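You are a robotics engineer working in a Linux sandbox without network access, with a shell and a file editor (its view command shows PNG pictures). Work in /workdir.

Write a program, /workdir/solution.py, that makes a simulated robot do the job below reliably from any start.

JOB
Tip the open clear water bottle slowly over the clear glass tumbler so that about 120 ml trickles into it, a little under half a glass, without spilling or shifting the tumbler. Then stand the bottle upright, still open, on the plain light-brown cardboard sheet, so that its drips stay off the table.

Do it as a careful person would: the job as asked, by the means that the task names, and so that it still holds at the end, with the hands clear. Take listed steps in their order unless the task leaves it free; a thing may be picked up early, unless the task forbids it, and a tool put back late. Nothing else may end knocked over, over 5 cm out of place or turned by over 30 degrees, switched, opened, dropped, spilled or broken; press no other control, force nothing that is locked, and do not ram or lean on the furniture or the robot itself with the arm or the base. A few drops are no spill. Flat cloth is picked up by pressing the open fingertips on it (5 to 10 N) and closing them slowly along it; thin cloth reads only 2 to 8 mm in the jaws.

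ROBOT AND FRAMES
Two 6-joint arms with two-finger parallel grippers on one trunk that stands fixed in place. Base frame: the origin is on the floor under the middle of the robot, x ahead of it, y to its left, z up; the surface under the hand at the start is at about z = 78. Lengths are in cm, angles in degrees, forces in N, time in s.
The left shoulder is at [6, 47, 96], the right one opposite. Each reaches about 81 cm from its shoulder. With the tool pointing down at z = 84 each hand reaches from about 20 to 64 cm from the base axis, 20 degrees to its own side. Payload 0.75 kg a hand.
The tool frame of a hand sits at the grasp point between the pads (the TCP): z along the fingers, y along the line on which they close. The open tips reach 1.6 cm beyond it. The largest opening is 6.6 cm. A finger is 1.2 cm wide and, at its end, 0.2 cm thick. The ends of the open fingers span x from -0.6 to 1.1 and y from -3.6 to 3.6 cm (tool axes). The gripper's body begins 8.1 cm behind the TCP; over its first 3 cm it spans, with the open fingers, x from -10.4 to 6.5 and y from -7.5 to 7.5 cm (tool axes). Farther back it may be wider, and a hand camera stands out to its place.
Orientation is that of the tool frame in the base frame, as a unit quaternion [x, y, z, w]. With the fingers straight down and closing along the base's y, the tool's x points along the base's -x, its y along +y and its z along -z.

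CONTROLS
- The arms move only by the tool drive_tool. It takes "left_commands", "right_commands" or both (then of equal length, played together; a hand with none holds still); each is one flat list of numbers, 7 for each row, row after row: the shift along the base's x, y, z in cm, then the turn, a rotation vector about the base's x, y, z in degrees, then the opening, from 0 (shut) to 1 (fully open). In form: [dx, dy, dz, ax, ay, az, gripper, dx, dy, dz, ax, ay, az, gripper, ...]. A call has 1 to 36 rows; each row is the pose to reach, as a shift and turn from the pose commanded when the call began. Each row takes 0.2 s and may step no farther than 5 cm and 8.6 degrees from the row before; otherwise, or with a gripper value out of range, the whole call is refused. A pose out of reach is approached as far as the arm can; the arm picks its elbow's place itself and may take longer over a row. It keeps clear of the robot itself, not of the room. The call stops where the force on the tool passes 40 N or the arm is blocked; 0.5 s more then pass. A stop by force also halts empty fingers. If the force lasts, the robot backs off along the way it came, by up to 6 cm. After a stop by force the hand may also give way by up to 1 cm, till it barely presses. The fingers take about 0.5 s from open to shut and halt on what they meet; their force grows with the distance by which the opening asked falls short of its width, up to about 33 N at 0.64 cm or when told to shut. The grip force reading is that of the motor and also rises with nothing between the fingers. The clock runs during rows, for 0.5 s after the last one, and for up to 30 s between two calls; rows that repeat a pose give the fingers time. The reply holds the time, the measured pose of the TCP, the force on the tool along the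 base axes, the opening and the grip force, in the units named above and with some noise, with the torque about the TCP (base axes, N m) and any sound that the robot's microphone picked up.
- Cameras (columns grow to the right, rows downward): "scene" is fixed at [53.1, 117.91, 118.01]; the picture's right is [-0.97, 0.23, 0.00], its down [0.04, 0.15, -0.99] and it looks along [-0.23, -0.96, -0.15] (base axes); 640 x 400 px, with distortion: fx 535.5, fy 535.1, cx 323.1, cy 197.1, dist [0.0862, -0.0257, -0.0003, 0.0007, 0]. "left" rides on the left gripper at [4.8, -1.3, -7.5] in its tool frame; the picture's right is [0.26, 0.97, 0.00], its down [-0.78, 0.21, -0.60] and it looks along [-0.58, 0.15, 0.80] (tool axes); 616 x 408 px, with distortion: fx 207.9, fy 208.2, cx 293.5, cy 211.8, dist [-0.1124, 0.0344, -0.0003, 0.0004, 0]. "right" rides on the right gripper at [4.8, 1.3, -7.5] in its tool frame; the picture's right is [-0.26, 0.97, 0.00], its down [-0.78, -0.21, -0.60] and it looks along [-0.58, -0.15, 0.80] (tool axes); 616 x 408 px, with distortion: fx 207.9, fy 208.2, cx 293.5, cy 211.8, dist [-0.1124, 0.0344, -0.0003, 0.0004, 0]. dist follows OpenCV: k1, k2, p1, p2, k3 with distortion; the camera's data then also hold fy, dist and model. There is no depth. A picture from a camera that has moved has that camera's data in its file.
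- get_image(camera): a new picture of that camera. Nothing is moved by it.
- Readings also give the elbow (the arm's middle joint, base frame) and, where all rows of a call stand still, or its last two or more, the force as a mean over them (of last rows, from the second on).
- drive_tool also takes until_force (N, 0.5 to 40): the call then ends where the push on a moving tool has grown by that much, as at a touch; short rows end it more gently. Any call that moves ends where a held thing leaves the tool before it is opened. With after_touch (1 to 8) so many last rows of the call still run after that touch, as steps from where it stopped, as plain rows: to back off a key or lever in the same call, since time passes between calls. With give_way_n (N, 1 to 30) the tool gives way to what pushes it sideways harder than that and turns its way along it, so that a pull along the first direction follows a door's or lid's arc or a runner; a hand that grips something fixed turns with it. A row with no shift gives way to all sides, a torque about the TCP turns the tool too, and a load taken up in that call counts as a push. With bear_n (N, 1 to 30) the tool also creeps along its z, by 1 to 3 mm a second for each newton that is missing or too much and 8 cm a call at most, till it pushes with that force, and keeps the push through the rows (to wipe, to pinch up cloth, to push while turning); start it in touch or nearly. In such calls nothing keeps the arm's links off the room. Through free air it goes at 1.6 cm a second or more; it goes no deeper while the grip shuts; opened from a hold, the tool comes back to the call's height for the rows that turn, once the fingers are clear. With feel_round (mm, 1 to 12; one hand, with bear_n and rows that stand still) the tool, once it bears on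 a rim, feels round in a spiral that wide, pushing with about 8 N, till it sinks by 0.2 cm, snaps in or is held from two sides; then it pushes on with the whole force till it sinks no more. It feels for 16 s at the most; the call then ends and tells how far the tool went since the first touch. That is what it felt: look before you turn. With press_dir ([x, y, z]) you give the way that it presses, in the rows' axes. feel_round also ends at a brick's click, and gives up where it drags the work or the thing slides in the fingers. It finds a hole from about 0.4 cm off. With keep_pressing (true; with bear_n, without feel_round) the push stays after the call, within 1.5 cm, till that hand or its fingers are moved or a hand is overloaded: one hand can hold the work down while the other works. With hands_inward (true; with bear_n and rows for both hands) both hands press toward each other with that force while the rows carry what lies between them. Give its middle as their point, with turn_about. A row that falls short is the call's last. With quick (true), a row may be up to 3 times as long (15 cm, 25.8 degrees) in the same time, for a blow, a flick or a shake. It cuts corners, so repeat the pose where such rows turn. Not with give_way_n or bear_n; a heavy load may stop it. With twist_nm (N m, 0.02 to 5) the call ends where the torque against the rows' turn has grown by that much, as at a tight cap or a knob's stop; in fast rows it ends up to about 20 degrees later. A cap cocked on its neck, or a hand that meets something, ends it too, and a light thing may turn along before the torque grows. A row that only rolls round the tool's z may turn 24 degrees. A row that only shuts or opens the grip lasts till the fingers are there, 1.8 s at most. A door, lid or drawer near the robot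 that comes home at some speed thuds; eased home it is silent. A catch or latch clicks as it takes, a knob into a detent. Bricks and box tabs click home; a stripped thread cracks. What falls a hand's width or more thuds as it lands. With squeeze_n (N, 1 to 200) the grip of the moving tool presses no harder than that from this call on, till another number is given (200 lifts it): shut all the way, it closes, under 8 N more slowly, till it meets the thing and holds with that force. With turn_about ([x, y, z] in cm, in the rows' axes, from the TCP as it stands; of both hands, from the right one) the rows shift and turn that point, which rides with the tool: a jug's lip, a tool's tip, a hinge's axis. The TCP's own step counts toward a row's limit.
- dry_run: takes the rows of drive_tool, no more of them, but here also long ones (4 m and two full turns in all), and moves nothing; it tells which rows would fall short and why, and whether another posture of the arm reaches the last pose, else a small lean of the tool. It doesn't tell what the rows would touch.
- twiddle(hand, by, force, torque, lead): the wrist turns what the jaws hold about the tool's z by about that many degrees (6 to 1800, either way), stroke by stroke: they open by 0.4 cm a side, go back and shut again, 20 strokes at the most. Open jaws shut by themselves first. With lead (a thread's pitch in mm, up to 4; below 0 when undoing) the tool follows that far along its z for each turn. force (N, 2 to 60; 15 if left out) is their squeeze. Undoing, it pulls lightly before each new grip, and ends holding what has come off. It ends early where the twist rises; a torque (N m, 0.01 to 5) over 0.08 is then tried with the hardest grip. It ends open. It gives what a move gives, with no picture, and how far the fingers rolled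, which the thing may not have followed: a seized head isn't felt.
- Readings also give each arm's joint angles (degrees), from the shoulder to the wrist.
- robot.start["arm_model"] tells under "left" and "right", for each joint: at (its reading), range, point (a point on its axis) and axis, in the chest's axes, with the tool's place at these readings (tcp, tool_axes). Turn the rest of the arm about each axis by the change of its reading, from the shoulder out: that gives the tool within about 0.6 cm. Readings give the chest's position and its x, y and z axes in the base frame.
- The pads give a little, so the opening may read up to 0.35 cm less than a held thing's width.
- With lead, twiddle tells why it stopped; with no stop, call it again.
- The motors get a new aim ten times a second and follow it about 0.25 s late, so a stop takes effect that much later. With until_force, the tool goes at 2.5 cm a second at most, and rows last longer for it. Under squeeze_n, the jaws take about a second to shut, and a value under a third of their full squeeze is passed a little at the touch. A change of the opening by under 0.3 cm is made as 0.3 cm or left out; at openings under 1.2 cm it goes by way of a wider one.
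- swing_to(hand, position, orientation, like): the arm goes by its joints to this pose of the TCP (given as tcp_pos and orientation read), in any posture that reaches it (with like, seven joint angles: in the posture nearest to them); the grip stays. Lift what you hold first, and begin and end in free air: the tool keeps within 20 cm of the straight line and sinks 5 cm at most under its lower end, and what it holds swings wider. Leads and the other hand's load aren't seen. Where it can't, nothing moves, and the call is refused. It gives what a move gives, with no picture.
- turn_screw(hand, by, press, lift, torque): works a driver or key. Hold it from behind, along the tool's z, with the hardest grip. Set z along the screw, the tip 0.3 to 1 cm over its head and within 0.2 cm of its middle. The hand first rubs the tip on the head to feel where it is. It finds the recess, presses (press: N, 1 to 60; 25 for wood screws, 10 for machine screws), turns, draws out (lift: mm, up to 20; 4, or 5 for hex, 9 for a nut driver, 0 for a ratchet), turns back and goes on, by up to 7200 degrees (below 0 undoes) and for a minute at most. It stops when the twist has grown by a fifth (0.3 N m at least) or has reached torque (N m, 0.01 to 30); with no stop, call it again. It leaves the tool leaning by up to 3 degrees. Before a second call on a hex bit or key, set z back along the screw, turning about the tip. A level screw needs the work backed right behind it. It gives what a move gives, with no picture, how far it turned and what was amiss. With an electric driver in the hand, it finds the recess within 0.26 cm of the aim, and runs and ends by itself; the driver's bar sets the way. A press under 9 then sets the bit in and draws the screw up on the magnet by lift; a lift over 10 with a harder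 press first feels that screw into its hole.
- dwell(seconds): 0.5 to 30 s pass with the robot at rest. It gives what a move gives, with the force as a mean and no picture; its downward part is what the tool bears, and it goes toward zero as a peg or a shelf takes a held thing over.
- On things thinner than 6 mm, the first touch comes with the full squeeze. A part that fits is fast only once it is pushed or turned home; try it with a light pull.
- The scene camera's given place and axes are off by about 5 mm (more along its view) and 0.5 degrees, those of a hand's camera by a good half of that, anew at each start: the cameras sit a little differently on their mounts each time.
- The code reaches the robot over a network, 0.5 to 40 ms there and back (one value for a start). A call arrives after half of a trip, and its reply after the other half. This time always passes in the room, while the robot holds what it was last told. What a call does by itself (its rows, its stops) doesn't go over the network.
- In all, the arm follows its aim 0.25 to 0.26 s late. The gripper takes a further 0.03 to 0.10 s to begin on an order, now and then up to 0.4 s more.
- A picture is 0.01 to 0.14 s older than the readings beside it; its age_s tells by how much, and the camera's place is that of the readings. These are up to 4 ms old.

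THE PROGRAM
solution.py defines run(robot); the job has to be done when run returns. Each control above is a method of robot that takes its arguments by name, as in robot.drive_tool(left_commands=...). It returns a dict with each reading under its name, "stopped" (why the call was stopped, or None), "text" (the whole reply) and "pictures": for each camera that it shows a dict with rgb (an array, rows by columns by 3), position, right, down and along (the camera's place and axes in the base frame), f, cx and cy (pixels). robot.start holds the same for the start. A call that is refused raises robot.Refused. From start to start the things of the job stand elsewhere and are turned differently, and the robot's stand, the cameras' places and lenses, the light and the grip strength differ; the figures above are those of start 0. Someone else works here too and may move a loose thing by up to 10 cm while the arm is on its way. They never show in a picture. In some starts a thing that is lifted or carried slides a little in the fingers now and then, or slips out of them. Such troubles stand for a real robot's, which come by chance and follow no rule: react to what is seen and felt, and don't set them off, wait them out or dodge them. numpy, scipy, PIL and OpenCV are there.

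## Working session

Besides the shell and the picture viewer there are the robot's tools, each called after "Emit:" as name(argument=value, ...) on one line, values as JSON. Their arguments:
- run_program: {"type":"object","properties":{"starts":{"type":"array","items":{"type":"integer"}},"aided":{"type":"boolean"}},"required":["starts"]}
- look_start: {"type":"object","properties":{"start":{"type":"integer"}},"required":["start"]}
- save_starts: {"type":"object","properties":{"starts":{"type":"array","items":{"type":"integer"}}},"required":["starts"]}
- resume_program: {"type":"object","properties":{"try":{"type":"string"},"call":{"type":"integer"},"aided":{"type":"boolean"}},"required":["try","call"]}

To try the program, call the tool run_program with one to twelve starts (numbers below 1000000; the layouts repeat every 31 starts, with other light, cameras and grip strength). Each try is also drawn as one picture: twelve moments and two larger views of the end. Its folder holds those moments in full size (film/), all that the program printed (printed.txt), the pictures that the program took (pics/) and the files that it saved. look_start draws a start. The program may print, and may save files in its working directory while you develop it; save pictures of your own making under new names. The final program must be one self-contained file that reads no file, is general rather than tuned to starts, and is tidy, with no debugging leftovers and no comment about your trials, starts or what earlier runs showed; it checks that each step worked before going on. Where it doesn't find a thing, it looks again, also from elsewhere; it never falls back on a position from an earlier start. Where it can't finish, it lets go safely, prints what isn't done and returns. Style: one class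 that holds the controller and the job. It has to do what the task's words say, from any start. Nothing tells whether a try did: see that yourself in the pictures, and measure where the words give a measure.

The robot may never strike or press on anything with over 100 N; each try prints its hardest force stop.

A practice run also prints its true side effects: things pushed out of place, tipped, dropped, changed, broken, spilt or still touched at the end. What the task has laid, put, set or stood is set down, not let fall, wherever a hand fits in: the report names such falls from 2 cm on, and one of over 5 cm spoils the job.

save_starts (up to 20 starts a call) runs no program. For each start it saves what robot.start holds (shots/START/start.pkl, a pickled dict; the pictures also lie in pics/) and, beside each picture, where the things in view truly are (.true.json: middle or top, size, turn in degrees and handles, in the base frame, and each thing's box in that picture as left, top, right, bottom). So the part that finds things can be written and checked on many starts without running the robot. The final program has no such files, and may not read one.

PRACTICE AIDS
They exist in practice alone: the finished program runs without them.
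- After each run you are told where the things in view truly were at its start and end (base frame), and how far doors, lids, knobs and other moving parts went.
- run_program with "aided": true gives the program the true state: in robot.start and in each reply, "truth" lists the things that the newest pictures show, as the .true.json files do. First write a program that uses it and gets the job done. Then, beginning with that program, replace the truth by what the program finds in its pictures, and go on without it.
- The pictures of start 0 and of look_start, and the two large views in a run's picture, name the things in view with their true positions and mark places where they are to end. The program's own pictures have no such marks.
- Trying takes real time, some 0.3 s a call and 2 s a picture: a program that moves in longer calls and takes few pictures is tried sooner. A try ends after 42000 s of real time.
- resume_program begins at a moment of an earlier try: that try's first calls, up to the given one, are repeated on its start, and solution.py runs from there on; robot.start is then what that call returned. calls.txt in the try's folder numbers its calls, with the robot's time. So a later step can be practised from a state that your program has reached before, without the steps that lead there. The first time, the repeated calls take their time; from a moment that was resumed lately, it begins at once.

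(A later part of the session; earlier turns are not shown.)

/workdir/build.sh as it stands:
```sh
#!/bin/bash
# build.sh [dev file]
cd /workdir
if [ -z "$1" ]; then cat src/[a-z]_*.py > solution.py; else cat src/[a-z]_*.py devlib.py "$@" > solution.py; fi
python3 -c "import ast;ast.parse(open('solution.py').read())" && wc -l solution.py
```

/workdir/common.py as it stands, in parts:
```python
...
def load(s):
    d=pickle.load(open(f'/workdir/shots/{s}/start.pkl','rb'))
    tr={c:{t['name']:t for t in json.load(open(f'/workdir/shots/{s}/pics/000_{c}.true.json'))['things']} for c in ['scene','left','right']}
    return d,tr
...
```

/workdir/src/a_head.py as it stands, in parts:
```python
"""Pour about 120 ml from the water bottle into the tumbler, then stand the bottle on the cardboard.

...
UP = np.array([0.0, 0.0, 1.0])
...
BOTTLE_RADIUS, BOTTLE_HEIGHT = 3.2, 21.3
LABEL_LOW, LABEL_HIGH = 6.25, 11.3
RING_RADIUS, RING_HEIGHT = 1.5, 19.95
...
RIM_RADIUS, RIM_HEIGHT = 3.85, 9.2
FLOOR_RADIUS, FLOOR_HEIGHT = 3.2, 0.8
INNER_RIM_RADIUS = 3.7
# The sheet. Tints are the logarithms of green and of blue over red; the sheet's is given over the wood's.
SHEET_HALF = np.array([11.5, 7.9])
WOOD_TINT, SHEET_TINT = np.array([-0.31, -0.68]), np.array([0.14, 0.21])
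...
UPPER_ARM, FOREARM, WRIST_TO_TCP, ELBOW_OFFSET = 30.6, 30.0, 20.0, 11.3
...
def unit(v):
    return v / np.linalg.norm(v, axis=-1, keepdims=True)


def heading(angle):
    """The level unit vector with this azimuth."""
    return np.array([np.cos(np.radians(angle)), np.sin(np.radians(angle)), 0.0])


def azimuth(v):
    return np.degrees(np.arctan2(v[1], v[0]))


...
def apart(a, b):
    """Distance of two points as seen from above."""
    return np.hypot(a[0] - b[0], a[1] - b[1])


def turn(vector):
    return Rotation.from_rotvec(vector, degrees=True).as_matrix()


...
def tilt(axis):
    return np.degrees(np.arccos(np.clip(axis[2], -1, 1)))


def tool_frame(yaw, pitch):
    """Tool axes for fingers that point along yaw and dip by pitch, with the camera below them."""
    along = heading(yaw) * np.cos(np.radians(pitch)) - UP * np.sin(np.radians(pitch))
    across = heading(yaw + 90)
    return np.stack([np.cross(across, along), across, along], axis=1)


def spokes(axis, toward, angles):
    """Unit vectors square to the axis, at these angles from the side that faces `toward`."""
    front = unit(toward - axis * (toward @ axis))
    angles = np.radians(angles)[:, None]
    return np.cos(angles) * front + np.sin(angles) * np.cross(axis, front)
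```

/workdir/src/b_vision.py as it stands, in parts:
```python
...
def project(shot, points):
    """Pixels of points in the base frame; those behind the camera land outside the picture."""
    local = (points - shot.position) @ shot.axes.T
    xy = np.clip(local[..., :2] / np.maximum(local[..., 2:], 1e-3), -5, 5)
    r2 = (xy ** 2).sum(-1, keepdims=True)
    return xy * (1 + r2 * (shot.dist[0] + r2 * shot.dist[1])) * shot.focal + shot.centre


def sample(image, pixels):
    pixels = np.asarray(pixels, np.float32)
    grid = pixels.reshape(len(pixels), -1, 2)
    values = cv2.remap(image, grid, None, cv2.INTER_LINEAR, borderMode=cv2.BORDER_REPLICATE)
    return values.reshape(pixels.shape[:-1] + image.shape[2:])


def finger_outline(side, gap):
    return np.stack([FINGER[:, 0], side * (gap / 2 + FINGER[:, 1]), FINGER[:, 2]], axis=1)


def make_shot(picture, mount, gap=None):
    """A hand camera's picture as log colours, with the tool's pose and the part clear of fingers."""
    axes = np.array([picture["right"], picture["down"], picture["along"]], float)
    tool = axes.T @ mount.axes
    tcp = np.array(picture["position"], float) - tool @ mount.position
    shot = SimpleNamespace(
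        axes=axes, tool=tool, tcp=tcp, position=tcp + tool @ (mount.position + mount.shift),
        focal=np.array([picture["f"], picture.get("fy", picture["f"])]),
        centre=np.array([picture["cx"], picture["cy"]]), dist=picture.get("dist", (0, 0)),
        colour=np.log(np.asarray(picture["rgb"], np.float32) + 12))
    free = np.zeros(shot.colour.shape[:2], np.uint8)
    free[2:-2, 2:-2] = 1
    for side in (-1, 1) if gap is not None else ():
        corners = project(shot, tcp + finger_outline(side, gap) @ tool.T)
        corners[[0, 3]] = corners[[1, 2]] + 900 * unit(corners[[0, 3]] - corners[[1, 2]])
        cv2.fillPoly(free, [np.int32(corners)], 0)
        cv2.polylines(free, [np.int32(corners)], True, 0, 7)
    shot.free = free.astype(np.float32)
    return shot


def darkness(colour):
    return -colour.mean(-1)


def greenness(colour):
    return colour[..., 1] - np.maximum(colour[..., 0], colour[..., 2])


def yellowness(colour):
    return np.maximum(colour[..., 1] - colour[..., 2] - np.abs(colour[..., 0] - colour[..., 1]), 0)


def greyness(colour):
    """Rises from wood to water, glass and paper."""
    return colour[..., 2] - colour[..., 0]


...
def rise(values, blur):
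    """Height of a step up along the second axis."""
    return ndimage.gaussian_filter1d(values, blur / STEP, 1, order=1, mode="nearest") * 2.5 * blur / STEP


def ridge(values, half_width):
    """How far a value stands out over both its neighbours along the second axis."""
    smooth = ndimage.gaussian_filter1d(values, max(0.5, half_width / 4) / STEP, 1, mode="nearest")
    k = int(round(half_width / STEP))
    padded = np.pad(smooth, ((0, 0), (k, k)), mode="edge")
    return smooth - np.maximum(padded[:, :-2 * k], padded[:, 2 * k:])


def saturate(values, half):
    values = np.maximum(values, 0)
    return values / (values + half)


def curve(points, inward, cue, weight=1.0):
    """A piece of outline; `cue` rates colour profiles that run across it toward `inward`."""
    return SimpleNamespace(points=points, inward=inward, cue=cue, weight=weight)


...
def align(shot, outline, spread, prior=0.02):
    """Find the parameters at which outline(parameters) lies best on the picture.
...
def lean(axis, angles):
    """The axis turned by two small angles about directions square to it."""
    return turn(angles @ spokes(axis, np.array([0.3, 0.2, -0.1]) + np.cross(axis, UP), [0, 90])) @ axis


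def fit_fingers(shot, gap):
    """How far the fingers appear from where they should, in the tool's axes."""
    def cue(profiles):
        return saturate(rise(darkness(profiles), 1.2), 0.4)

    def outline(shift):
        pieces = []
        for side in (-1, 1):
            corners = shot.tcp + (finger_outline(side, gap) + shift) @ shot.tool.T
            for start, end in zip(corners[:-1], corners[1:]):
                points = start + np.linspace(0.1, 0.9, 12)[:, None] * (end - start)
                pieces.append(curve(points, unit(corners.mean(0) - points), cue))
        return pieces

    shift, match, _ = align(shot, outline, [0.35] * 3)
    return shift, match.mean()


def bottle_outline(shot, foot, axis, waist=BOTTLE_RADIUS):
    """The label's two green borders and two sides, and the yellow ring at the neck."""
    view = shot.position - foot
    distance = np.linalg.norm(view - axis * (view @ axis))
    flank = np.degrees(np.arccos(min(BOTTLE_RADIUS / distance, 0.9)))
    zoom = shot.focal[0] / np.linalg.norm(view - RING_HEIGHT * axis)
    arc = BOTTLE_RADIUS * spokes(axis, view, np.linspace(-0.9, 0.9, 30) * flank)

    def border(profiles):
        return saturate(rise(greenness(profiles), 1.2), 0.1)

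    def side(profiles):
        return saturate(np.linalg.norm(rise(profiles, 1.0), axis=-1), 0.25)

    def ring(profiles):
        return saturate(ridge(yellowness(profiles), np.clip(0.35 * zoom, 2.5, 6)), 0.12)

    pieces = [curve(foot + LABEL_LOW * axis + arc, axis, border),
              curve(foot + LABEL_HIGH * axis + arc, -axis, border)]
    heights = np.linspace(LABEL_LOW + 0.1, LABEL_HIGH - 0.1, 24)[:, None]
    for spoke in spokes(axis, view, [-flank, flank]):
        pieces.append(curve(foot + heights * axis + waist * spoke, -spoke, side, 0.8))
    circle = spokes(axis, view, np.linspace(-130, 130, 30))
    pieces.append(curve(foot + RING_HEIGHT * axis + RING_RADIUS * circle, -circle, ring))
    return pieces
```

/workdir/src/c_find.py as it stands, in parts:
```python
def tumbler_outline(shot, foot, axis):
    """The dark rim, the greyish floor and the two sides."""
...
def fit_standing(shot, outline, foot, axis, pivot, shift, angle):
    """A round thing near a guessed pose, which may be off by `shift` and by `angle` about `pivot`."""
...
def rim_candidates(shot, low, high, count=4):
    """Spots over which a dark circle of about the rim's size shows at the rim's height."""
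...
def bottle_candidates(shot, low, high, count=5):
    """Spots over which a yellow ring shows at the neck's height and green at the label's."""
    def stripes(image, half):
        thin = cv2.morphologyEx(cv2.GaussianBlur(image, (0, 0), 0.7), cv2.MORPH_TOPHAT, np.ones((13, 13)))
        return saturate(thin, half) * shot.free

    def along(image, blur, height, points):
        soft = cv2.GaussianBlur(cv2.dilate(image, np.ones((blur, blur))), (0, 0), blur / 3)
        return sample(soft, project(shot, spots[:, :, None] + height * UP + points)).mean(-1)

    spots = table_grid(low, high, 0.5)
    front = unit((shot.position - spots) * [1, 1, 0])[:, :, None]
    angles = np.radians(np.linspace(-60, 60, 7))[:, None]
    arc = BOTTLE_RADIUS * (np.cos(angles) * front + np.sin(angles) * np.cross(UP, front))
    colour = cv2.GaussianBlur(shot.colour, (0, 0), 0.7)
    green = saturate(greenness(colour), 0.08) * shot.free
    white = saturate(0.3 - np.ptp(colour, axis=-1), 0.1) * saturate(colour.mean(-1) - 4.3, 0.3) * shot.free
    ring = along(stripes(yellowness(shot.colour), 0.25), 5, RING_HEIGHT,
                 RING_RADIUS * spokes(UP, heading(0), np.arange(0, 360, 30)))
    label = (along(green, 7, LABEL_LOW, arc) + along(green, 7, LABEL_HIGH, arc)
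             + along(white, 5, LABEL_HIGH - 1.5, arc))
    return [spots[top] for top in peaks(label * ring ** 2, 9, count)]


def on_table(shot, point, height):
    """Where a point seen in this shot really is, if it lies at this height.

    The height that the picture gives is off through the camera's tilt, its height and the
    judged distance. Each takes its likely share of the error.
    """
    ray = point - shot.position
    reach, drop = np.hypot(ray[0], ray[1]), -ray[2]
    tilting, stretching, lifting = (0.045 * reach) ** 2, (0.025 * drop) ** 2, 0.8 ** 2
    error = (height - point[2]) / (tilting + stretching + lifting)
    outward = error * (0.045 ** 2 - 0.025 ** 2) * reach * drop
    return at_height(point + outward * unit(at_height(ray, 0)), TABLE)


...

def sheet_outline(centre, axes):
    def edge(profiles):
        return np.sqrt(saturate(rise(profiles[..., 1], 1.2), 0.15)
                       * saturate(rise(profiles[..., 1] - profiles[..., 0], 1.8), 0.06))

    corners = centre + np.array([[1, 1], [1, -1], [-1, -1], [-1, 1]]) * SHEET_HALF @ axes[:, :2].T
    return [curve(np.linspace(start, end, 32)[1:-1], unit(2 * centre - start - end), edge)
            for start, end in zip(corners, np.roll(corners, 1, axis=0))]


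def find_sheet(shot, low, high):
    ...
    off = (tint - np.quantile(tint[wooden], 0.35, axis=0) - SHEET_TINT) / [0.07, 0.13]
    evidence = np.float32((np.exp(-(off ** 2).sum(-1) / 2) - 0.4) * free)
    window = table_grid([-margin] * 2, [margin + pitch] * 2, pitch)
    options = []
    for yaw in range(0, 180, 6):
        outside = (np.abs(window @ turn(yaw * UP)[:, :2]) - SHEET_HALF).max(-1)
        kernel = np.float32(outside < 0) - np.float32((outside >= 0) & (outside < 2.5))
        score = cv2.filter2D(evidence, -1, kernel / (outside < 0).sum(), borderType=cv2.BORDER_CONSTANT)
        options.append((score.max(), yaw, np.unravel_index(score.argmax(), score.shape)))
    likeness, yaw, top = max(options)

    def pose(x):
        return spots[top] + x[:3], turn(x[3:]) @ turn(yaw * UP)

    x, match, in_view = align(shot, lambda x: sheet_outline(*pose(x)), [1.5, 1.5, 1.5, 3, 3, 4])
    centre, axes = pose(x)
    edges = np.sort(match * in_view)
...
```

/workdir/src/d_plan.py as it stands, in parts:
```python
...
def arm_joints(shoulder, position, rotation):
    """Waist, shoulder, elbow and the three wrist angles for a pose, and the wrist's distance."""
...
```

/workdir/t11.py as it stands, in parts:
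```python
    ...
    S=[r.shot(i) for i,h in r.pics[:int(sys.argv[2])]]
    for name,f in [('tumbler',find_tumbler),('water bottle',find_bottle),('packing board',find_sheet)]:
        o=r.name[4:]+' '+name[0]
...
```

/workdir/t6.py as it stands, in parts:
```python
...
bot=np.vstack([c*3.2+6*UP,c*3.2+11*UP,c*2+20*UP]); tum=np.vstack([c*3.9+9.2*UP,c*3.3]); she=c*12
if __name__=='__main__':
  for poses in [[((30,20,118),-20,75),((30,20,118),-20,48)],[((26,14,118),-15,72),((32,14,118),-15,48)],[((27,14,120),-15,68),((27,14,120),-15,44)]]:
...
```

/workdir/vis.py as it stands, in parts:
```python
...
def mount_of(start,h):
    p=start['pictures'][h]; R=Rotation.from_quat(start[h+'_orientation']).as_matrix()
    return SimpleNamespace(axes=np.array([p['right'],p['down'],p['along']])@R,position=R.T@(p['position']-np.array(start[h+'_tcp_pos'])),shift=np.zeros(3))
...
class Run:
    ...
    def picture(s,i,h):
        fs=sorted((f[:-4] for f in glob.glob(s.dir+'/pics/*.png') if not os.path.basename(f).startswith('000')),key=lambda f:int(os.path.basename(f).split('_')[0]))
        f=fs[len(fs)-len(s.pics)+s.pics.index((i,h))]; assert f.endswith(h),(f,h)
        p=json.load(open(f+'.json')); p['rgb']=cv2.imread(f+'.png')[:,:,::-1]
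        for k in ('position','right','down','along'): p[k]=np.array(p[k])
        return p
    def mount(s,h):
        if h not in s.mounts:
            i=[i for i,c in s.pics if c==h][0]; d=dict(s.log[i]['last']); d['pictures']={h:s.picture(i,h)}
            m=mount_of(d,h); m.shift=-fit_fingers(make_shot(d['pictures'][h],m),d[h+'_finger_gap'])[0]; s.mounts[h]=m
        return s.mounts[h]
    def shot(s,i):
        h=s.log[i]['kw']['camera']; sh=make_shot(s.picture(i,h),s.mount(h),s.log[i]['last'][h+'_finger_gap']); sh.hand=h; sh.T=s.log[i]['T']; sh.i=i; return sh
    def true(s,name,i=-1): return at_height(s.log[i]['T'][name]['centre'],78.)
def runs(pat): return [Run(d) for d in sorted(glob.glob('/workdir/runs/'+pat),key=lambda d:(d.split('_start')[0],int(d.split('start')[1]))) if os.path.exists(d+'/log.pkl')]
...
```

```bash
cd /workdir && cat > t12.py <<'E'
from vis import *
import sys
lo,hi=np.array([18,-45.]),np.array([68,40.])
D={}
for r in runs('006*'):
    obs=[]
    for k,(i,h) in enumerate(r.pics):
        s=r.shot(i)
        for name,f in [('tumbler',find_tumbler),('water bottle',find_bottle),('packing board',find_sheet)]:
            F=f(s,lo,hi); t=r.true(name)
            if F is None or apart(F.place,t)>8: continue
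            p,ht,ax={'t':lambda:(F.rim,9.2,F.axis),'w':lambda:(F.foot+12*F.axis,12,F.axis),'p':lambda:(F.centre,.2,F.axes[:,2])}[name[0]]()
            obs.append(dict(k=k,h=h,name=name,p=p,ht=ht,ax=ax,t=t,cam=s.position,tcp=s.tcp,tool=s.tool,q=F.quality,place=F.place))
    D[r.name]=obs
pickle.dump(D,open('obs.pkl','wb'))
E
python3 t12.py; cat > t13.py <<'E'
from vis import *
D=pickle.load(open('obs.pkl','rb'))
SH={'left':np.array([6,47,96.]),'right':np.array([6,-47,96.])}
def joint_lines(shoulder,position,rotation):
    q,_=arm_joints(shoulder,position,rotation); wrist=position-WRIST_TO_TCP*rotation[:,2]
    fore=tool_frame(q[0],q[1]+q[2]-90); side=fore[:,1]; elbow=wrist-FOREARM*fore[:,2]
    return np.array([UP,side,side,fore[:,2],turn(q[3]*fore[:,2])@side,rotation[:,2]]),np.array([shoulder,shoulder,elbow,wrist,wrist,wrist])
N=['tumbler','water bottle','packing board']
def solve(obs,sig,known,rs=0.015,ts=0.008,as_=2.0):
    A=[];b=[]; tags=[]
    for o in obs:
        ax,pt=joint_lines(SH[o['h']],o['tcp'],o['tool']); j=6+6*(o['h']=='right'); n=N.index(o['name'])
        J=np.zeros((3,18)); J[:,j:j+6]=np.radians(np.cross(ax,o['p']-pt)).T; J[0,2*n]=J[1,2*n+1]=-1
        ray=o['p']-o['cam']; d=np.linalg.norm(ray); W=np.vstack([spokes(ray/d,heading(10),[0,90])/(ts*d),ray/d/(rs*d)])
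        A+=list(W@J); b+=list(W@((78+o['ht'])*UP-o['p'])); tags+=[o['name'][0]+x for x in 'ttr']
        K=np.zeros((3,18)); K[:,j:j+6]=np.cross(ax,o['ax']).T
        A+=list(K[:2]/as_); b+=list(np.degrees(-o['ax'][:2])/as_); tags+=[o['name'][0]+'a']*2
    m=len(b)
    A+=list(np.eye(18)[6:]/np.r_[sig,sig][:,None]); b+=[0]*12
    T=np.concatenate([[o['t'][:2] for o in obs if o['name']==n][0] for n in N])
    if known: A+=list(np.eye(18)[:6]*20); b+=list(T*20)
    A=np.array(A); b=np.array(b); x=np.linalg.lstsq(A,b,rcond=None)[0]
    return x,(x[:6]-T).reshape(3,2),(A@x-b)[:m],tags
if __name__=='__main__':
    X=[];R={}
    for n,obs in D.items():
        x,e,res,tags=solve(obs,[2]*6,True); X+=[x[6:12],x[12:]]; print(n,x[6:],np.sqrt(np.mean(res**2)).round(2))
        for t,v in zip(tags,res): R.setdefault(t,[]).append(v)
    X=np.array(X); print(X.mean(0),X.std(0)); print({t:(np.mean(v).round(2),np.std(v).round(2)) for t,v in R.items()})
    sig=np.sqrt((X**2).mean(0))*1.2
    for ks in (range(4),range(6),range(8)):
        E=[];E0=[]
        for n,obs in D.items():
            obs=[o for o in obs if o['k'] in ks]
            E.append(solve(obs,sig,False)[1]); E0.append([np.mean([np.mean([o['place']-o['t'] for o in obs if o['name']==m and o['h']==h],0)[:2] for h in {o['h'] for o in obs if o['name']==m}],0) for m in N])
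        for e in (np.array(E0),np.array(E)): print(len(ks),'abs',np.linalg.norm(e,axis=-1).mean(0),np.linalg.norm(e,axis=-1).max(0),'rel',np.linalg.norm(e[:,0]-e[:,1],axis=-1))
E
python3 t13.py
```

```text
006_start0 [ 0.01 -0.12 -0.11 -0.22 -0.18 -2.14  1.74  1.78 -2.2  -3.89 -1.    5.24] 0.59
006_start2 [ 1.31 -0.94  0.16 -3.62  1.35 -1.48  0.56  0.92 -1.2  -1.38  0.52 -0.31] 0.89
006_start3 [-0.68  0.7  -0.68  3.68  1.27 -0.85 -0.03  0.77 -1.06 -1.08  1.16 -2.2 ] 0.48
006_start5 [ 0.6  -0.65  0.49 -2.1  -1.07 -1.46  0.56  0.61 -0.67 -1.29 -0.88  0.98] 0.53
006_start8 [-0.08  0.28 -0.38  0.89  0.12  0.78 -0.68 -1.38  1.23  1.93  0.31  0.54] 0.82
006_start11 [-0.47 -0.04  0.17  0.48 -1.04  1.06  0.78  0.47 -0.31 -4.78  0.4   0.62] 0.58
006_start12 [ 0.75 -1.12  1.25 -4.12 -3.1  -0.4   0.98  0.43 -0.35 -3.17 -0.52 -3.  ] 0.68
006_start13 [-1.07  0.6  -0.93  1.87 -0.07  1.57 -0.02  0.07  0.01 -0.59  1.13 -1.48] 0.46
006_start16 [-0.14  0.61 -0.92  2.16  2.53 -2.44  0.26  0.22 -0.12 -1.69  0.91 -1.25] 0.66
006_start17 [ 1.69  0.14 -0.29 -3.87  0.61  0.5   0.53  0.71 -0.74 -1.09 -0.09 -2.57] 0.53
006_start20 [-0.23  0.23 -0.27  0.6  -0.57 -1.65  0.07  0.15 -0.55  1.54 -0.12 -2.09] 0.43
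006_start23 [ 1.09 -0.13 -0.29 -1.75  1.56  0.42  1.08  1.77 -1.38 -3.48 -0.49  1.5 ] 0.95
[ 0.36  0.25 -0.38 -1.04  0.11 -0.42] [0.73 0.75 0.75 2.28 1.13 1.81]
{'tt': (np.float64(0.02), np.float64(0.38)), 'tr': (np.float64(0.07), np.float64(0.64)), 'ta': (np.float64(-0.2), np.float64(0.82)), 'wt': (np.float64(0.02), np.float64(0.33)), 'wr': (np.float64(-0.11), np.float64(1.44)), 'wa': (np.float64(-0.03), np.float64(0.69)), 'pt': (np.float64(-0.17), np.float64(0.41)), 'pr': (np.float64(0.05), np.float64(0.57)), 'pa': (np.float64(0.08), np.float64(0.58))}
4 abs [1.22 1.88 1.23] [3.61 4.7  2.27] rel [3.22 3.09 1.29 2.12 0.69 0.38 1.36 0.56 0.42 0.43 0.45 3.5 ]
4 abs [0.88 1.14 0.9 ] [1.33 3.28 1.66] rel [0.56 1.27 0.21 1.08 0.5  0.06 0.93 0.12 0.2  0.53 0.16 2.09]
6 abs [1.02 1.32 1.23] [3.25 2.76 2.27] rel [3.19 1.15 0.52 0.53 1.46 0.38 0.81 0.77 2.14 0.33 0.45 1.33]
6 abs [0.98 1.2  0.98] [1.92 3.6  2.21] rel [0.47 1.07 0.21 0.75 0.59 0.06 0.76 0.24 0.17 0.51 0.16 2.02]
8 abs [0.77 1.15 1.26] [1.25 2.12 2.27] rel [1.19 1.03 0.85 0.52 0.35 1.25 0.93 0.42 0.49 0.48 0.41 1.36]
8 abs [0.74 0.99 0.89] [1.56 3.16 2.18] rel [0.47 0.62 0.16 0.97 0.19 0.36 0.65 0.12 0.07 0.22 0.2  1.63]
```

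```bash
cd /workdir
python3 - <<'E'
import re
s=open('src/b_vision.py').read()
a=s.index('def make_shot'); b=s.index('def darkness')
s=s[:a]+'''def make_shot(picture, mount, tcp, tool, gap=None):
    """A hand camera's picture as log colours, with its pose and the part that is clear of fingers."""
    shot = SimpleNamespace(
        tcp=tcp, tool=tool, position=tcp + tool @ mount.position, axes=mount.axes @ tool.T,
        focal=np.array([picture["f"], picture.get("fy", picture["f"])]),
        centre=np.array([picture["cx"], picture["cy"]]), dist=picture.get("dist", (0, 0)),
        colour=np.log(np.asarray(picture["rgb"], np.float32) + 12))
    free = np.zeros(shot.colour.shape[:2], np.uint8)
    free[2:-2, 2:-2] = 1
    for side in (-1, 1) if gap is not None else ():
        corners = project(shot, tcp + finger_outline(side, gap) @ tool.T)
        corners[[0, 3]] = corners[[1, 2]] + 900 * unit(corners[[0, 3]] - corners[[1, 2]])
        cv2.fillPoly(free, [np.int32(corners)], 0)
        cv2.polylines(free, [np.int32(corners)], True, 0, 7)
    shot.free = free.astype(np.float32)
    return shot


def camera_axes(picture):
    return np.array([picture["right"], picture["down"], picture["along"]], float)


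def find_mount(picture, tcp, tool, gap):
    """Where a camera sits on its hand, set right by the fingers that it sees."""
    mount = SimpleNamespace(axes=camera_axes(picture) @ tool, given=(picture["position"] - tcp) @ tool)
    mount.position = mount.given
    mount.position = mount.given - fit_fingers(make_shot(picture, mount, tcp, tool), gap)
    mount.view = make_shot(picture, mount, np.zeros(3), np.eye(3), gap)
    mount.margins = cv2.distanceTransform(np.uint8(mount.view.free), cv2.DIST_L2, 3)
    return mount


'''+s[b:]
s=s.replace('''    shift, match, _ = align(shot, outline, [0.35] * 3)
    return shift, match.mean()
''','''    return align(shot, outline, [0.35] * 3)[0]
''')
s=s.replace('''def greyness(colour):''','''def whiteness(colour):
    return saturate(0.3 - np.ptp(colour, axis=-1), 0.1) * saturate(colour.mean(-1) - 4.3, 0.3)


def greyness(colour):''')
open('src/b_vision.py','w').write(s)

s=open('src/c_find.py').read()
s=s.replace("    white = saturate(0.3 - np.ptp(colour, axis=-1), 0.1) * saturate(colour.mean(-1) - 4.3, 0.3) * shot.free\n","    white = whiteness(colour) * shot.free\n")
a=s.index('def on_table'); b=s.index('def sheet_outline')
s=s[:a]+'''def sighting(fit, height, depth_noise, quality):
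    """Add to a fit its best-known point, which lies at `height` on its axis, and how good it is."""
    fit.height, fit.point = height, fit.foot + height * fit.axis
    fit.depth_noise, fit.quality = depth_noise, quality * (tilt(fit.axis) < 14)
    return fit


def best_fit(fits, least):
    best = max(fits, key=lambda fit: fit.quality, default=None)
    return best if best is not None and best.quality >= least else None


def fit_bottle(shot, foot, axis, shift, angle, waist=BOTTLE_RADIUS):
    def outline(shot, foot, axis):
        return bottle_outline(shot, foot, axis, waist)

    fit = fit_standing(shot, outline, foot, axis, (LABEL_LOW + LABEL_HIGH) / 2, shift, angle)
    lower, upper, *sides, ring = fit.match * fit.in_view
    fit.label = np.cbrt(lower * upper * np.mean(sides))
    band = BOTTLE_RADIUS * spokes(fit.axis, shot.position - fit.foot, np.linspace(-60, 60, 25))
    white = whiteness(sample(shot.colour, project(shot, fit.foot + 9.5 * fit.axis + band))).mean()
    fit.white = white
    return sighting(fit, 12.0, 6e-4, np.cbrt(lower * np.mean(sides) * ring) * min(white / 0.2, 1.0))


def fit_tumbler(shot, foot, shift):
    fit = fit_standing(shot, tumbler_outline, foot, UP, RIM_HEIGHT, shift, 4.0)
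    rim, floor = fit.match * fit.in_view
    return sighting(fit, RIM_HEIGHT, 2.5e-4, rim ** 0.75 * min(floor, 0.5) ** 0.25)


def find_tumbler(shot, low, high):
    return best_fit([fit_tumbler(shot, spot, 1.5) for spot in rim_candidates(shot, low, high)], 0.34)


def find_bottle(shot, low, high):
    return best_fit([fit_bottle(shot, spot, UP, 1.5, 4.0) for spot in bottle_candidates(shot, low, high)], 0.42)


'''+s[b:]
a=s.index("        options.append((score.max()")
s=s[:a]+'''        score[((spots[..., :2] < low) | (spots[..., :2] > high)).any(-1)] = 0
        options.append((score.max(), yaw, np.unravel_index(score.argmax(), score.shape)))
    likeness, yaw, top = max(options)
    if likeness < 0.25:
        return None

    def pose(x):
        return spots[top] + x[:3], turn(x[3:]) @ turn(yaw * UP)

    x, match, in_view = align(shot, lambda x: sheet_outline(*pose(x)), [1.5, 1.5, 1.5, 3, 3, 4])
    centre, axes = pose(x)
    edges = np.sort(match * in_view)
    fit = SimpleNamespace(foot=centre - SHEET_THICKNESS * UP, axis=axes[:, 2], yaw=azimuth(axes[:, 0]))
    return best_fit([sighting(fit, SHEET_THICKNESS, 2.5e-4, np.sqrt(edges[1] * edges.mean()))], 0.3)


FINDERS = {"bottle": find_bottle, "tumbler": find_tumbler, "sheet": find_sheet}


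def fit_ring(shot, centre, axis):
    """The middle of the yellow ring at the neck near a guess, and how well it shows."""
    def outline(shift):
        return [ring_outline(shot, centre + shift, axis, 175)]

    shift, match, in_view = align(shot, outline, [1.0] * 3, prior=0.04)
    return centre + shift, match[0] * in_view[0]


def inner_radius(height):
    return np.interp(height, [FLOOR_HEIGHT, RIM_HEIGHT], [FLOOR_RADIUS, INNER_RIM_RADIUS])


def volume_at(level):
    radius = inner_radius(level)
    return np.pi * (level - FLOOR_HEIGHT) * (FLOOR_RADIUS ** 2 + FLOOR_RADIUS * radius + radius ** 2) / 3


HEIGHTS = np.arange(-1.0, RIM_HEIGHT, 0.05)


def wall_greyness(shot, tumbler):
    """Greyness of the tumbler's far wall, a row for each of HEIGHTS."""
    arc = spokes(tumbler.axis, tumbler.foot - shot.position, np.linspace(-55, 55, 41))
    wall = tumbler.foot + HEIGHTS[:, None, None] * tumbler.axis + inner_radius(HEIGHTS)[:, None, None] * arc
    return greyness(sample(shot.colour, project(shot, wall)))


def water_level(wall, dry_wall):
    """The height up to which the far wall has turned grey, and how sharply that shows."""
    profile = np.median(wall - dry_wall, axis=1)
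    edge = -ndimage.gaussian_filter1d(profile, 4, order=1, mode="nearest") * 10
    edge[HEIGHTS < FLOOR_HEIGHT - 0.3] = 0
    return HEIGHTS[edge.argmax()], edge.max()
'''
open('src/c_find.py','w').write(s)

s=open('src/b_vision.py').read()
a=s.index('def bottle_outline')
s=s[:a]+'''def ring_outline(shot, centre, axis, span):
    """The yellow ring at the bottle's neck, to `span` degrees either side of its near point."""
    view = shot.position - centre
    half_width = np.clip(0.35 * shot.focal[0] / np.linalg.norm(view), 2.5, 6)

    def cue(profiles):
        return saturate(ridge(yellowness(profiles), half_width), 0.12)

    circle = spokes(axis, view, np.linspace(-span, span, 36))
    return curve(centre + RING_RADIUS * circle, -circle, cue)


def bottle_outline(shot, foot, axis, waist=BOTTLE_RADIUS):
    """The label's two green borders and two sides, and the ring."""
    view = shot.position - foot
    distance = np.linalg.norm(view - axis * (view @ axis))
    flank = np.degrees(np.arccos(min(BOTTLE_RADIUS / distance, 0.9)))
    arc = BOTTLE_RADIUS * spokes(axis, view, np.linspace(-0.9, 0.9, 30) * flank)

    def border(profiles):
        return saturate(rise(greenness(profiles), 1.2), 0.1)

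    def side(profiles):
        return saturate(np.linalg.norm(rise(profiles, 1.0), axis=-1), 0.25)

    pieces = [curve(foot + LABEL_LOW * axis + arc, axis, border),
              curve(foot + LABEL_HIGH * axis + arc, -axis, border)]
    heights = np.linspace(LABEL_LOW + 0.1, LABEL_HIGH - 0.1, 24)[:, None]
    for spoke in spokes(axis, view, [-flank, flank]):
        pieces.append(curve(foot + heights * axis + waist * spoke, -spoke, side, 0.8))
    return pieces + [ring_outline(shot, foot + RING_HEIGHT * axis, axis, 130)]
'''
open('src/b_vision.py','w').write(s)
s=open('src/a_head.py').read()
s=s.replace("SHEET_HALF = np.array([11.5, 7.9])","SHEET_HALF, SHEET_THICKNESS = np.array([11.5, 7.9]), 0.2")
open('src/a_head.py','w').write(s)

s=open('vis.py').read()
s=s.replace("""            m=mount_of(d,h); m.shift=-fit_fingers(make_shot(d['pictures'][h],m),d[h+'_finger_gap'])[0]; s.mounts[h]=m
""","""            s.mounts[h]=find_mount(d['pictures'][h],np.array(d[h+'_tcp_pos']),Rotation.from_quat(d[h+'_orientation']).as_matrix(),d[h+'_finger_gap'])
""").replace("""sh=make_shot(s.picture(i,h),s.mount(h),s.log[i]['last'][h+'_finger_gap']);""","""p=s.picture(i,h); m=s.mount(h); tool=camera_axes(p).T@m.axes; tcp=p['position']-tool@m.given
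        if 'shot' in s.log[i]: tcp,tool=s.log[i]['shot']; m=SimpleNamespace(**s.log[0]['mounts'][h])
        sh=make_shot(p,m,tcp,tool,s.log[i]['last'][h+'_finger_gap']);""")
open('vis.py','w').write(s)
E
cat > t14.py <<'E'
from vis import *
# shape of the tumbler's floor from close views
X=[]
for r in runs('006*'):
  for k in (6,7):
    s=r.shot(r.pics[k][0]); t=r.true('tumbler'); F=find_tumbler(s,t[:2]-6,t[:2]+6)
    if F is None or F.in_view.min()<.8: continue
    circ=spokes(UP,s.position-t,np.linspace(-175,175,60)); P=tumbler_outline(s,F.foot,F.axis)
    def ol(x):
        ax=lean(UP,x[3:5]); c=spokes(ax,s.position-t,np.linspace(-175,175,60)); rim=F.point+x[:3]
        return [curve(rim+RIM_RADIUS*c,-c,P[0].cue,1.5),curve(rim-(9.2-FLOOR_HEIGHT-x[5])*ax+(FLOOR_RADIUS+x[6])*c,-c,P[1].cue)]
    x,m,v=align(s,ol,[.3,.3,.3,3,3,.5,.2],prior=.005); X.append(x); print(r.name,k,x,m,F.match)
print(np.mean(X,0),np.std(X,0))
W=[]
for r in runs('006*'):
  for i,h in r.pics:
    s=r.shot(i); t=r.true('water bottle')
    for c in bottle_candidates(s,np.array([18,-25]),np.array([72,40]),2):
        F=fit_bottle(s,c,UP,1.5,4); q=F.quality/min(F.white/.2+1e-6,1)
        if q>.35: W.append((apart(F.point,t)<7,round(float(F.white),2)))
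print(sorted(W))
E
python3 t14.py | sed 's/np.True_/T/g;s/np.False_/F/g'
```

```text
006_start0 6 [-0.08  0.17  0.09  1.14 -0.57  0.6   0.19] [0.51 0.48] [0.5  0.43]
006_start0 7 [-0.02 -0.01 -0.02  0.6   1.67  0.52  0.16] [0.62 0.46] [0.62 0.41]
006_start2 6 [-0.1   0.13  0.06  0.35 -4.22  0.58  0.12] [0.55 0.52] [0.54 0.49]
006_start2 7 [ 0.01 -0.   -0.08  1.96 -0.36  0.38  0.16] [0.67 0.52] [0.66 0.5 ]
006_start3 6 [-0.09  0.13  0.09 -1.9   1.86 -0.17  0.46] [0.56 0.54] [0.55 0.47]
006_start3 7 [ 0.03  0.09 -0.14  2.68 -0.81 -0.05  0.24] [0.65 0.5 ] [0.64 0.45]
006_start5 6 [-0.11  0.05  0.04  2.13 -2.27  0.42  0.08] [0.5  0.53] [0.49 0.51]
006_start5 7 [-0.01 -0.04  0.04  0.54  0.85  0.48  0.14] [0.47 0.47] [0.47 0.42]
006_start8 6 [-0.14  0.07  0.1  -0.06  0.68  0.43  0.04] [0.55 0.46] [0.55 0.44]
006_start11 6 [-0.04  0.13  0.06  0.26  1.93  0.48  0.09] [0.53 0.38] [0.51 0.36]
006_start11 7 [-0.04 -0.02  0.02  5.02  1.12  0.33  0.19] [0.51 0.5 ] [0.51 0.46]
006_start12 6 [-0.08  0.04  0.04  3.62 -1.87  0.06  0.34] [0.51 0.46] [0.5  0.42]
006_start12 7 [-0.09 -0.09  0.09  5.56 -0.05  0.33  0.1 ] [0.59 0.54] [0.58 0.52]
006_start13 6 [-0.11  0.14  0.07  0.16  2.82 -0.08  0.47] [0.51 0.55] [0.51 0.49]
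006_start13 7 [-0.04  0.   -0.01  1.67 -1.85  0.25  0.16] [0.59 0.48] [0.6  0.45]
006_start16 7 [-0.04 -0.07  0.02  1.92 -0.78  0.58  0.14] [0.45 0.51] [0.46 0.49]
006_start17 6 [-0.17  0.1   0.14  0.18 -2.05  0.32  0.19] [0.48 0.49] [0.47 0.45]
006_start17 7 [-0.04 -0.02 -0.    2.17 -0.1   0.47  0.15] [0.51 0.57] [0.51 0.55]
006_start20 6 [-0.09  0.13  0.07  0.38 -0.92 -0.01  0.5 ] [0.52 0.51] [0.52 0.46]
006_start20 7 [ 0.02  0.04 -0.07 -1.7  -1.14 -0.02  0.27] [0.57 0.52] [0.57 0.47]
006_start23 6 [-0.1   0.07  0.06 -1.05 -1.92  0.41  0.05] [0.46 0.52] [0.46 0.51]
006_start23 7 [-0.07 -0.1   0.09  1.9   1.15  0.68  0.2 ] [0.6  0.48] [0.6  0.43]
[-0.06  0.04  0.03  1.25 -0.31  0.32  0.2 ] [0.05 0.08 0.07 1.85 1.67 0.25 0.13]
[(F, 0.13), (F, 0.38), (F, 0.45), (F, 0.46), (F, 0.57), (T, 0.46), (T, 0.48), (T, 0.48), (T, 0.48), (T, 0.5), (T, 0.5), (T, 0.51), (T, 0.51), (T, 0.51), (T, 0.51), (T, 0.51), (T, 0.52), (T, 0.52), (T, 0.52), (T, 0.52), (T, 0.52), (T, 0.52), (T, 0.53), (T, 0.53), (T, 0.53), (T, 0.53), (T, 0.53), (T, 0.53), (T, 0.54), (T, 0.54), (T, 0.54), (T, 0.54), (T, 0.54), (T, 0.54), (T, 0.54), (T, 0.54), (T, 0.54), (T, 0.55), (T, 0.55), (T, 0.55), (T, 0.55), (T, 0.56), (T, 0.57), (T, 0.58), (T, 0.58), (T, 0.58), (T, 0.58), (T, 0.58), (T, 0.58), (T, 0.58), (T, 0.59), (T, 0.59), (T, 0.6), (T, 0.6), (T, 0.6)]
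```

```bash
cd /workdir && sed -i 's/^FLOOR_RADIUS, FLOOR_HEIGHT = 3.2, 0.8/FLOOR_RADIUS, FLOOR_HEIGHT = 3.33, 1.2\nBASE_RADIUS = 3.5/' src/a_head.py && cat > t14.py <<'E'
from vis import *
X=[]; prof=[]
for r in runs('006*'):
  for k in (6,7):
    s=r.shot(r.pics[k][0]); t=r.true('tumbler'); F=find_tumbler(s,t[:2]-6,t[:2]+6)
    if F is None or F.in_view.min()<.8: continue
    P=tumbler_outline(s,F.foot,F.axis)
    def ol(x):
        ax=lean(UP,x[3:5]); c=spokes(ax,s.position-t,np.linspace(-175,175,60)); rim=F.point+x[:3]; n=spokes(ax,s.position-t,np.linspace(-60,60,30))
        return [curve(rim+RIM_RADIUS*c,-c,P[0].cue,1.5),curve(rim-(9.2-FLOOR_HEIGHT-x[5])*ax+(FLOOR_RADIUS+x[6])*c,-c,P[1].cue),curve(rim-9.2*ax+(BASE_RADIUS+x[7])*n,-n,P[1].cue,.4)]
    x,m,v=align(s,ol,[.3,.3,.3,3,3,.2,.08,.2],prior=.005); X.append(x); print(r.name,k,x,m,F.match)
    if k==6:
        # unwrapped views round the axis
        G=fit_tumbler(s,F.foot,.3); a=spokes(G.axis,s.position-t,np.linspace(-100,100,100)); rr=np.linspace(2,5.5,70)[:,None,None]
        prof.append(np.vstack([greyness(sample(s.colour,project(s,G.foot+h*G.axis+rr*sg*a))) for h,sg in[(1.2,1),(1.2,-1),(0,1)]]))
print(np.mean(X,0),np.std(X,0))
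m=np.mean(prof,0); m=np.uint8(np.clip((m-np.median(m))*900+128,0,255)); cv2.imwrite('view/a.png',cv2.resize(m,None,fx=3,fy=3))
for j in range(3):
    p=np.mean(prof,0)[70*j:70*j+70,30:70].mean(1); print(np.linspace(2,5.5,70)[18:50:2]); print(p[18:50:2]-p[-1])
E
python3 t14.py | tail -14
```

```text
006_start16 7 [ 0.   -0.02  0.01  2.19 -1.52  0.04  0.01 -0.14] [0.45 0.51 0.57] [0.45 0.51]
006_start17 6 [ 0.05 -0.03 -0.05  0.5  -2.07  0.01  0.02 -0.19] [0.48 0.49 0.44] [0.48 0.49]
006_start17 7 [ 0.03  0.   -0.01  2.82 -0.21  0.02  0.01 -0.16] [0.52 0.57 0.53] [0.51 0.57]
006_start20 6 [-0.02 -0.01  0.01  0.03 -0.38  0.   -0.03 -0.07] [0.53 0.45 0.49] [0.53 0.45]
006_start20 7 [-0.01 -0.03  0.02 -2.   -0.85 -0.09  0.07 -0.2 ] [0.57 0.52 0.54] [0.57 0.5 ]
006_start23 6 [-0.09  0.05  0.07 -0.9  -2.06  0.03 -0.05 -0.11] [0.46 0.52 0.43] [0.45 0.52]
006_start23 7 [-0.    0.01  0.    2.68  0.81  0.08  0.05 -0.09] [0.6  0.48 0.46] [0.6  0.48]
[-0.    0.    0.    1.26 -0.18  0.01  0.01 -0.13] [0.03 0.03 0.04 1.96 1.8  0.06 0.04 0.05]
[2.91 3.01 3.12 3.22 3.32 3.42 3.52 3.62 3.72 3.83 3.93 4.03 4.13 4.23 4.33 4.43]
[0.22 0.22 0.21 0.18 0.15 0.13 0.12 0.11 0.1  0.09 0.08 0.06 0.04 0.02 0.01 0.01]
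[2.91 3.01 3.12 3.22 3.32 3.42 3.52 3.62 3.72 3.83 3.93 4.03 4.13 4.23 4.33 4.43]
[ 0.05  0.05  0.04  0.02 -0.   -0.03 -0.04 -0.05 -0.06 -0.06 -0.06 -0.06 -0.06 -0.06 -0.05 -0.05]
[2.91 3.01 3.12 3.22 3.32 3.42 3.52 3.62 3.72 3.83 3.93 4.03 4.13 4.23 4.33 4.43]
[0.11 0.11 0.1  0.09 0.07 0.05 0.03 0.02 0.01 0.01 0.01 0.01 0.01 0.01 0.01 0.01]
```

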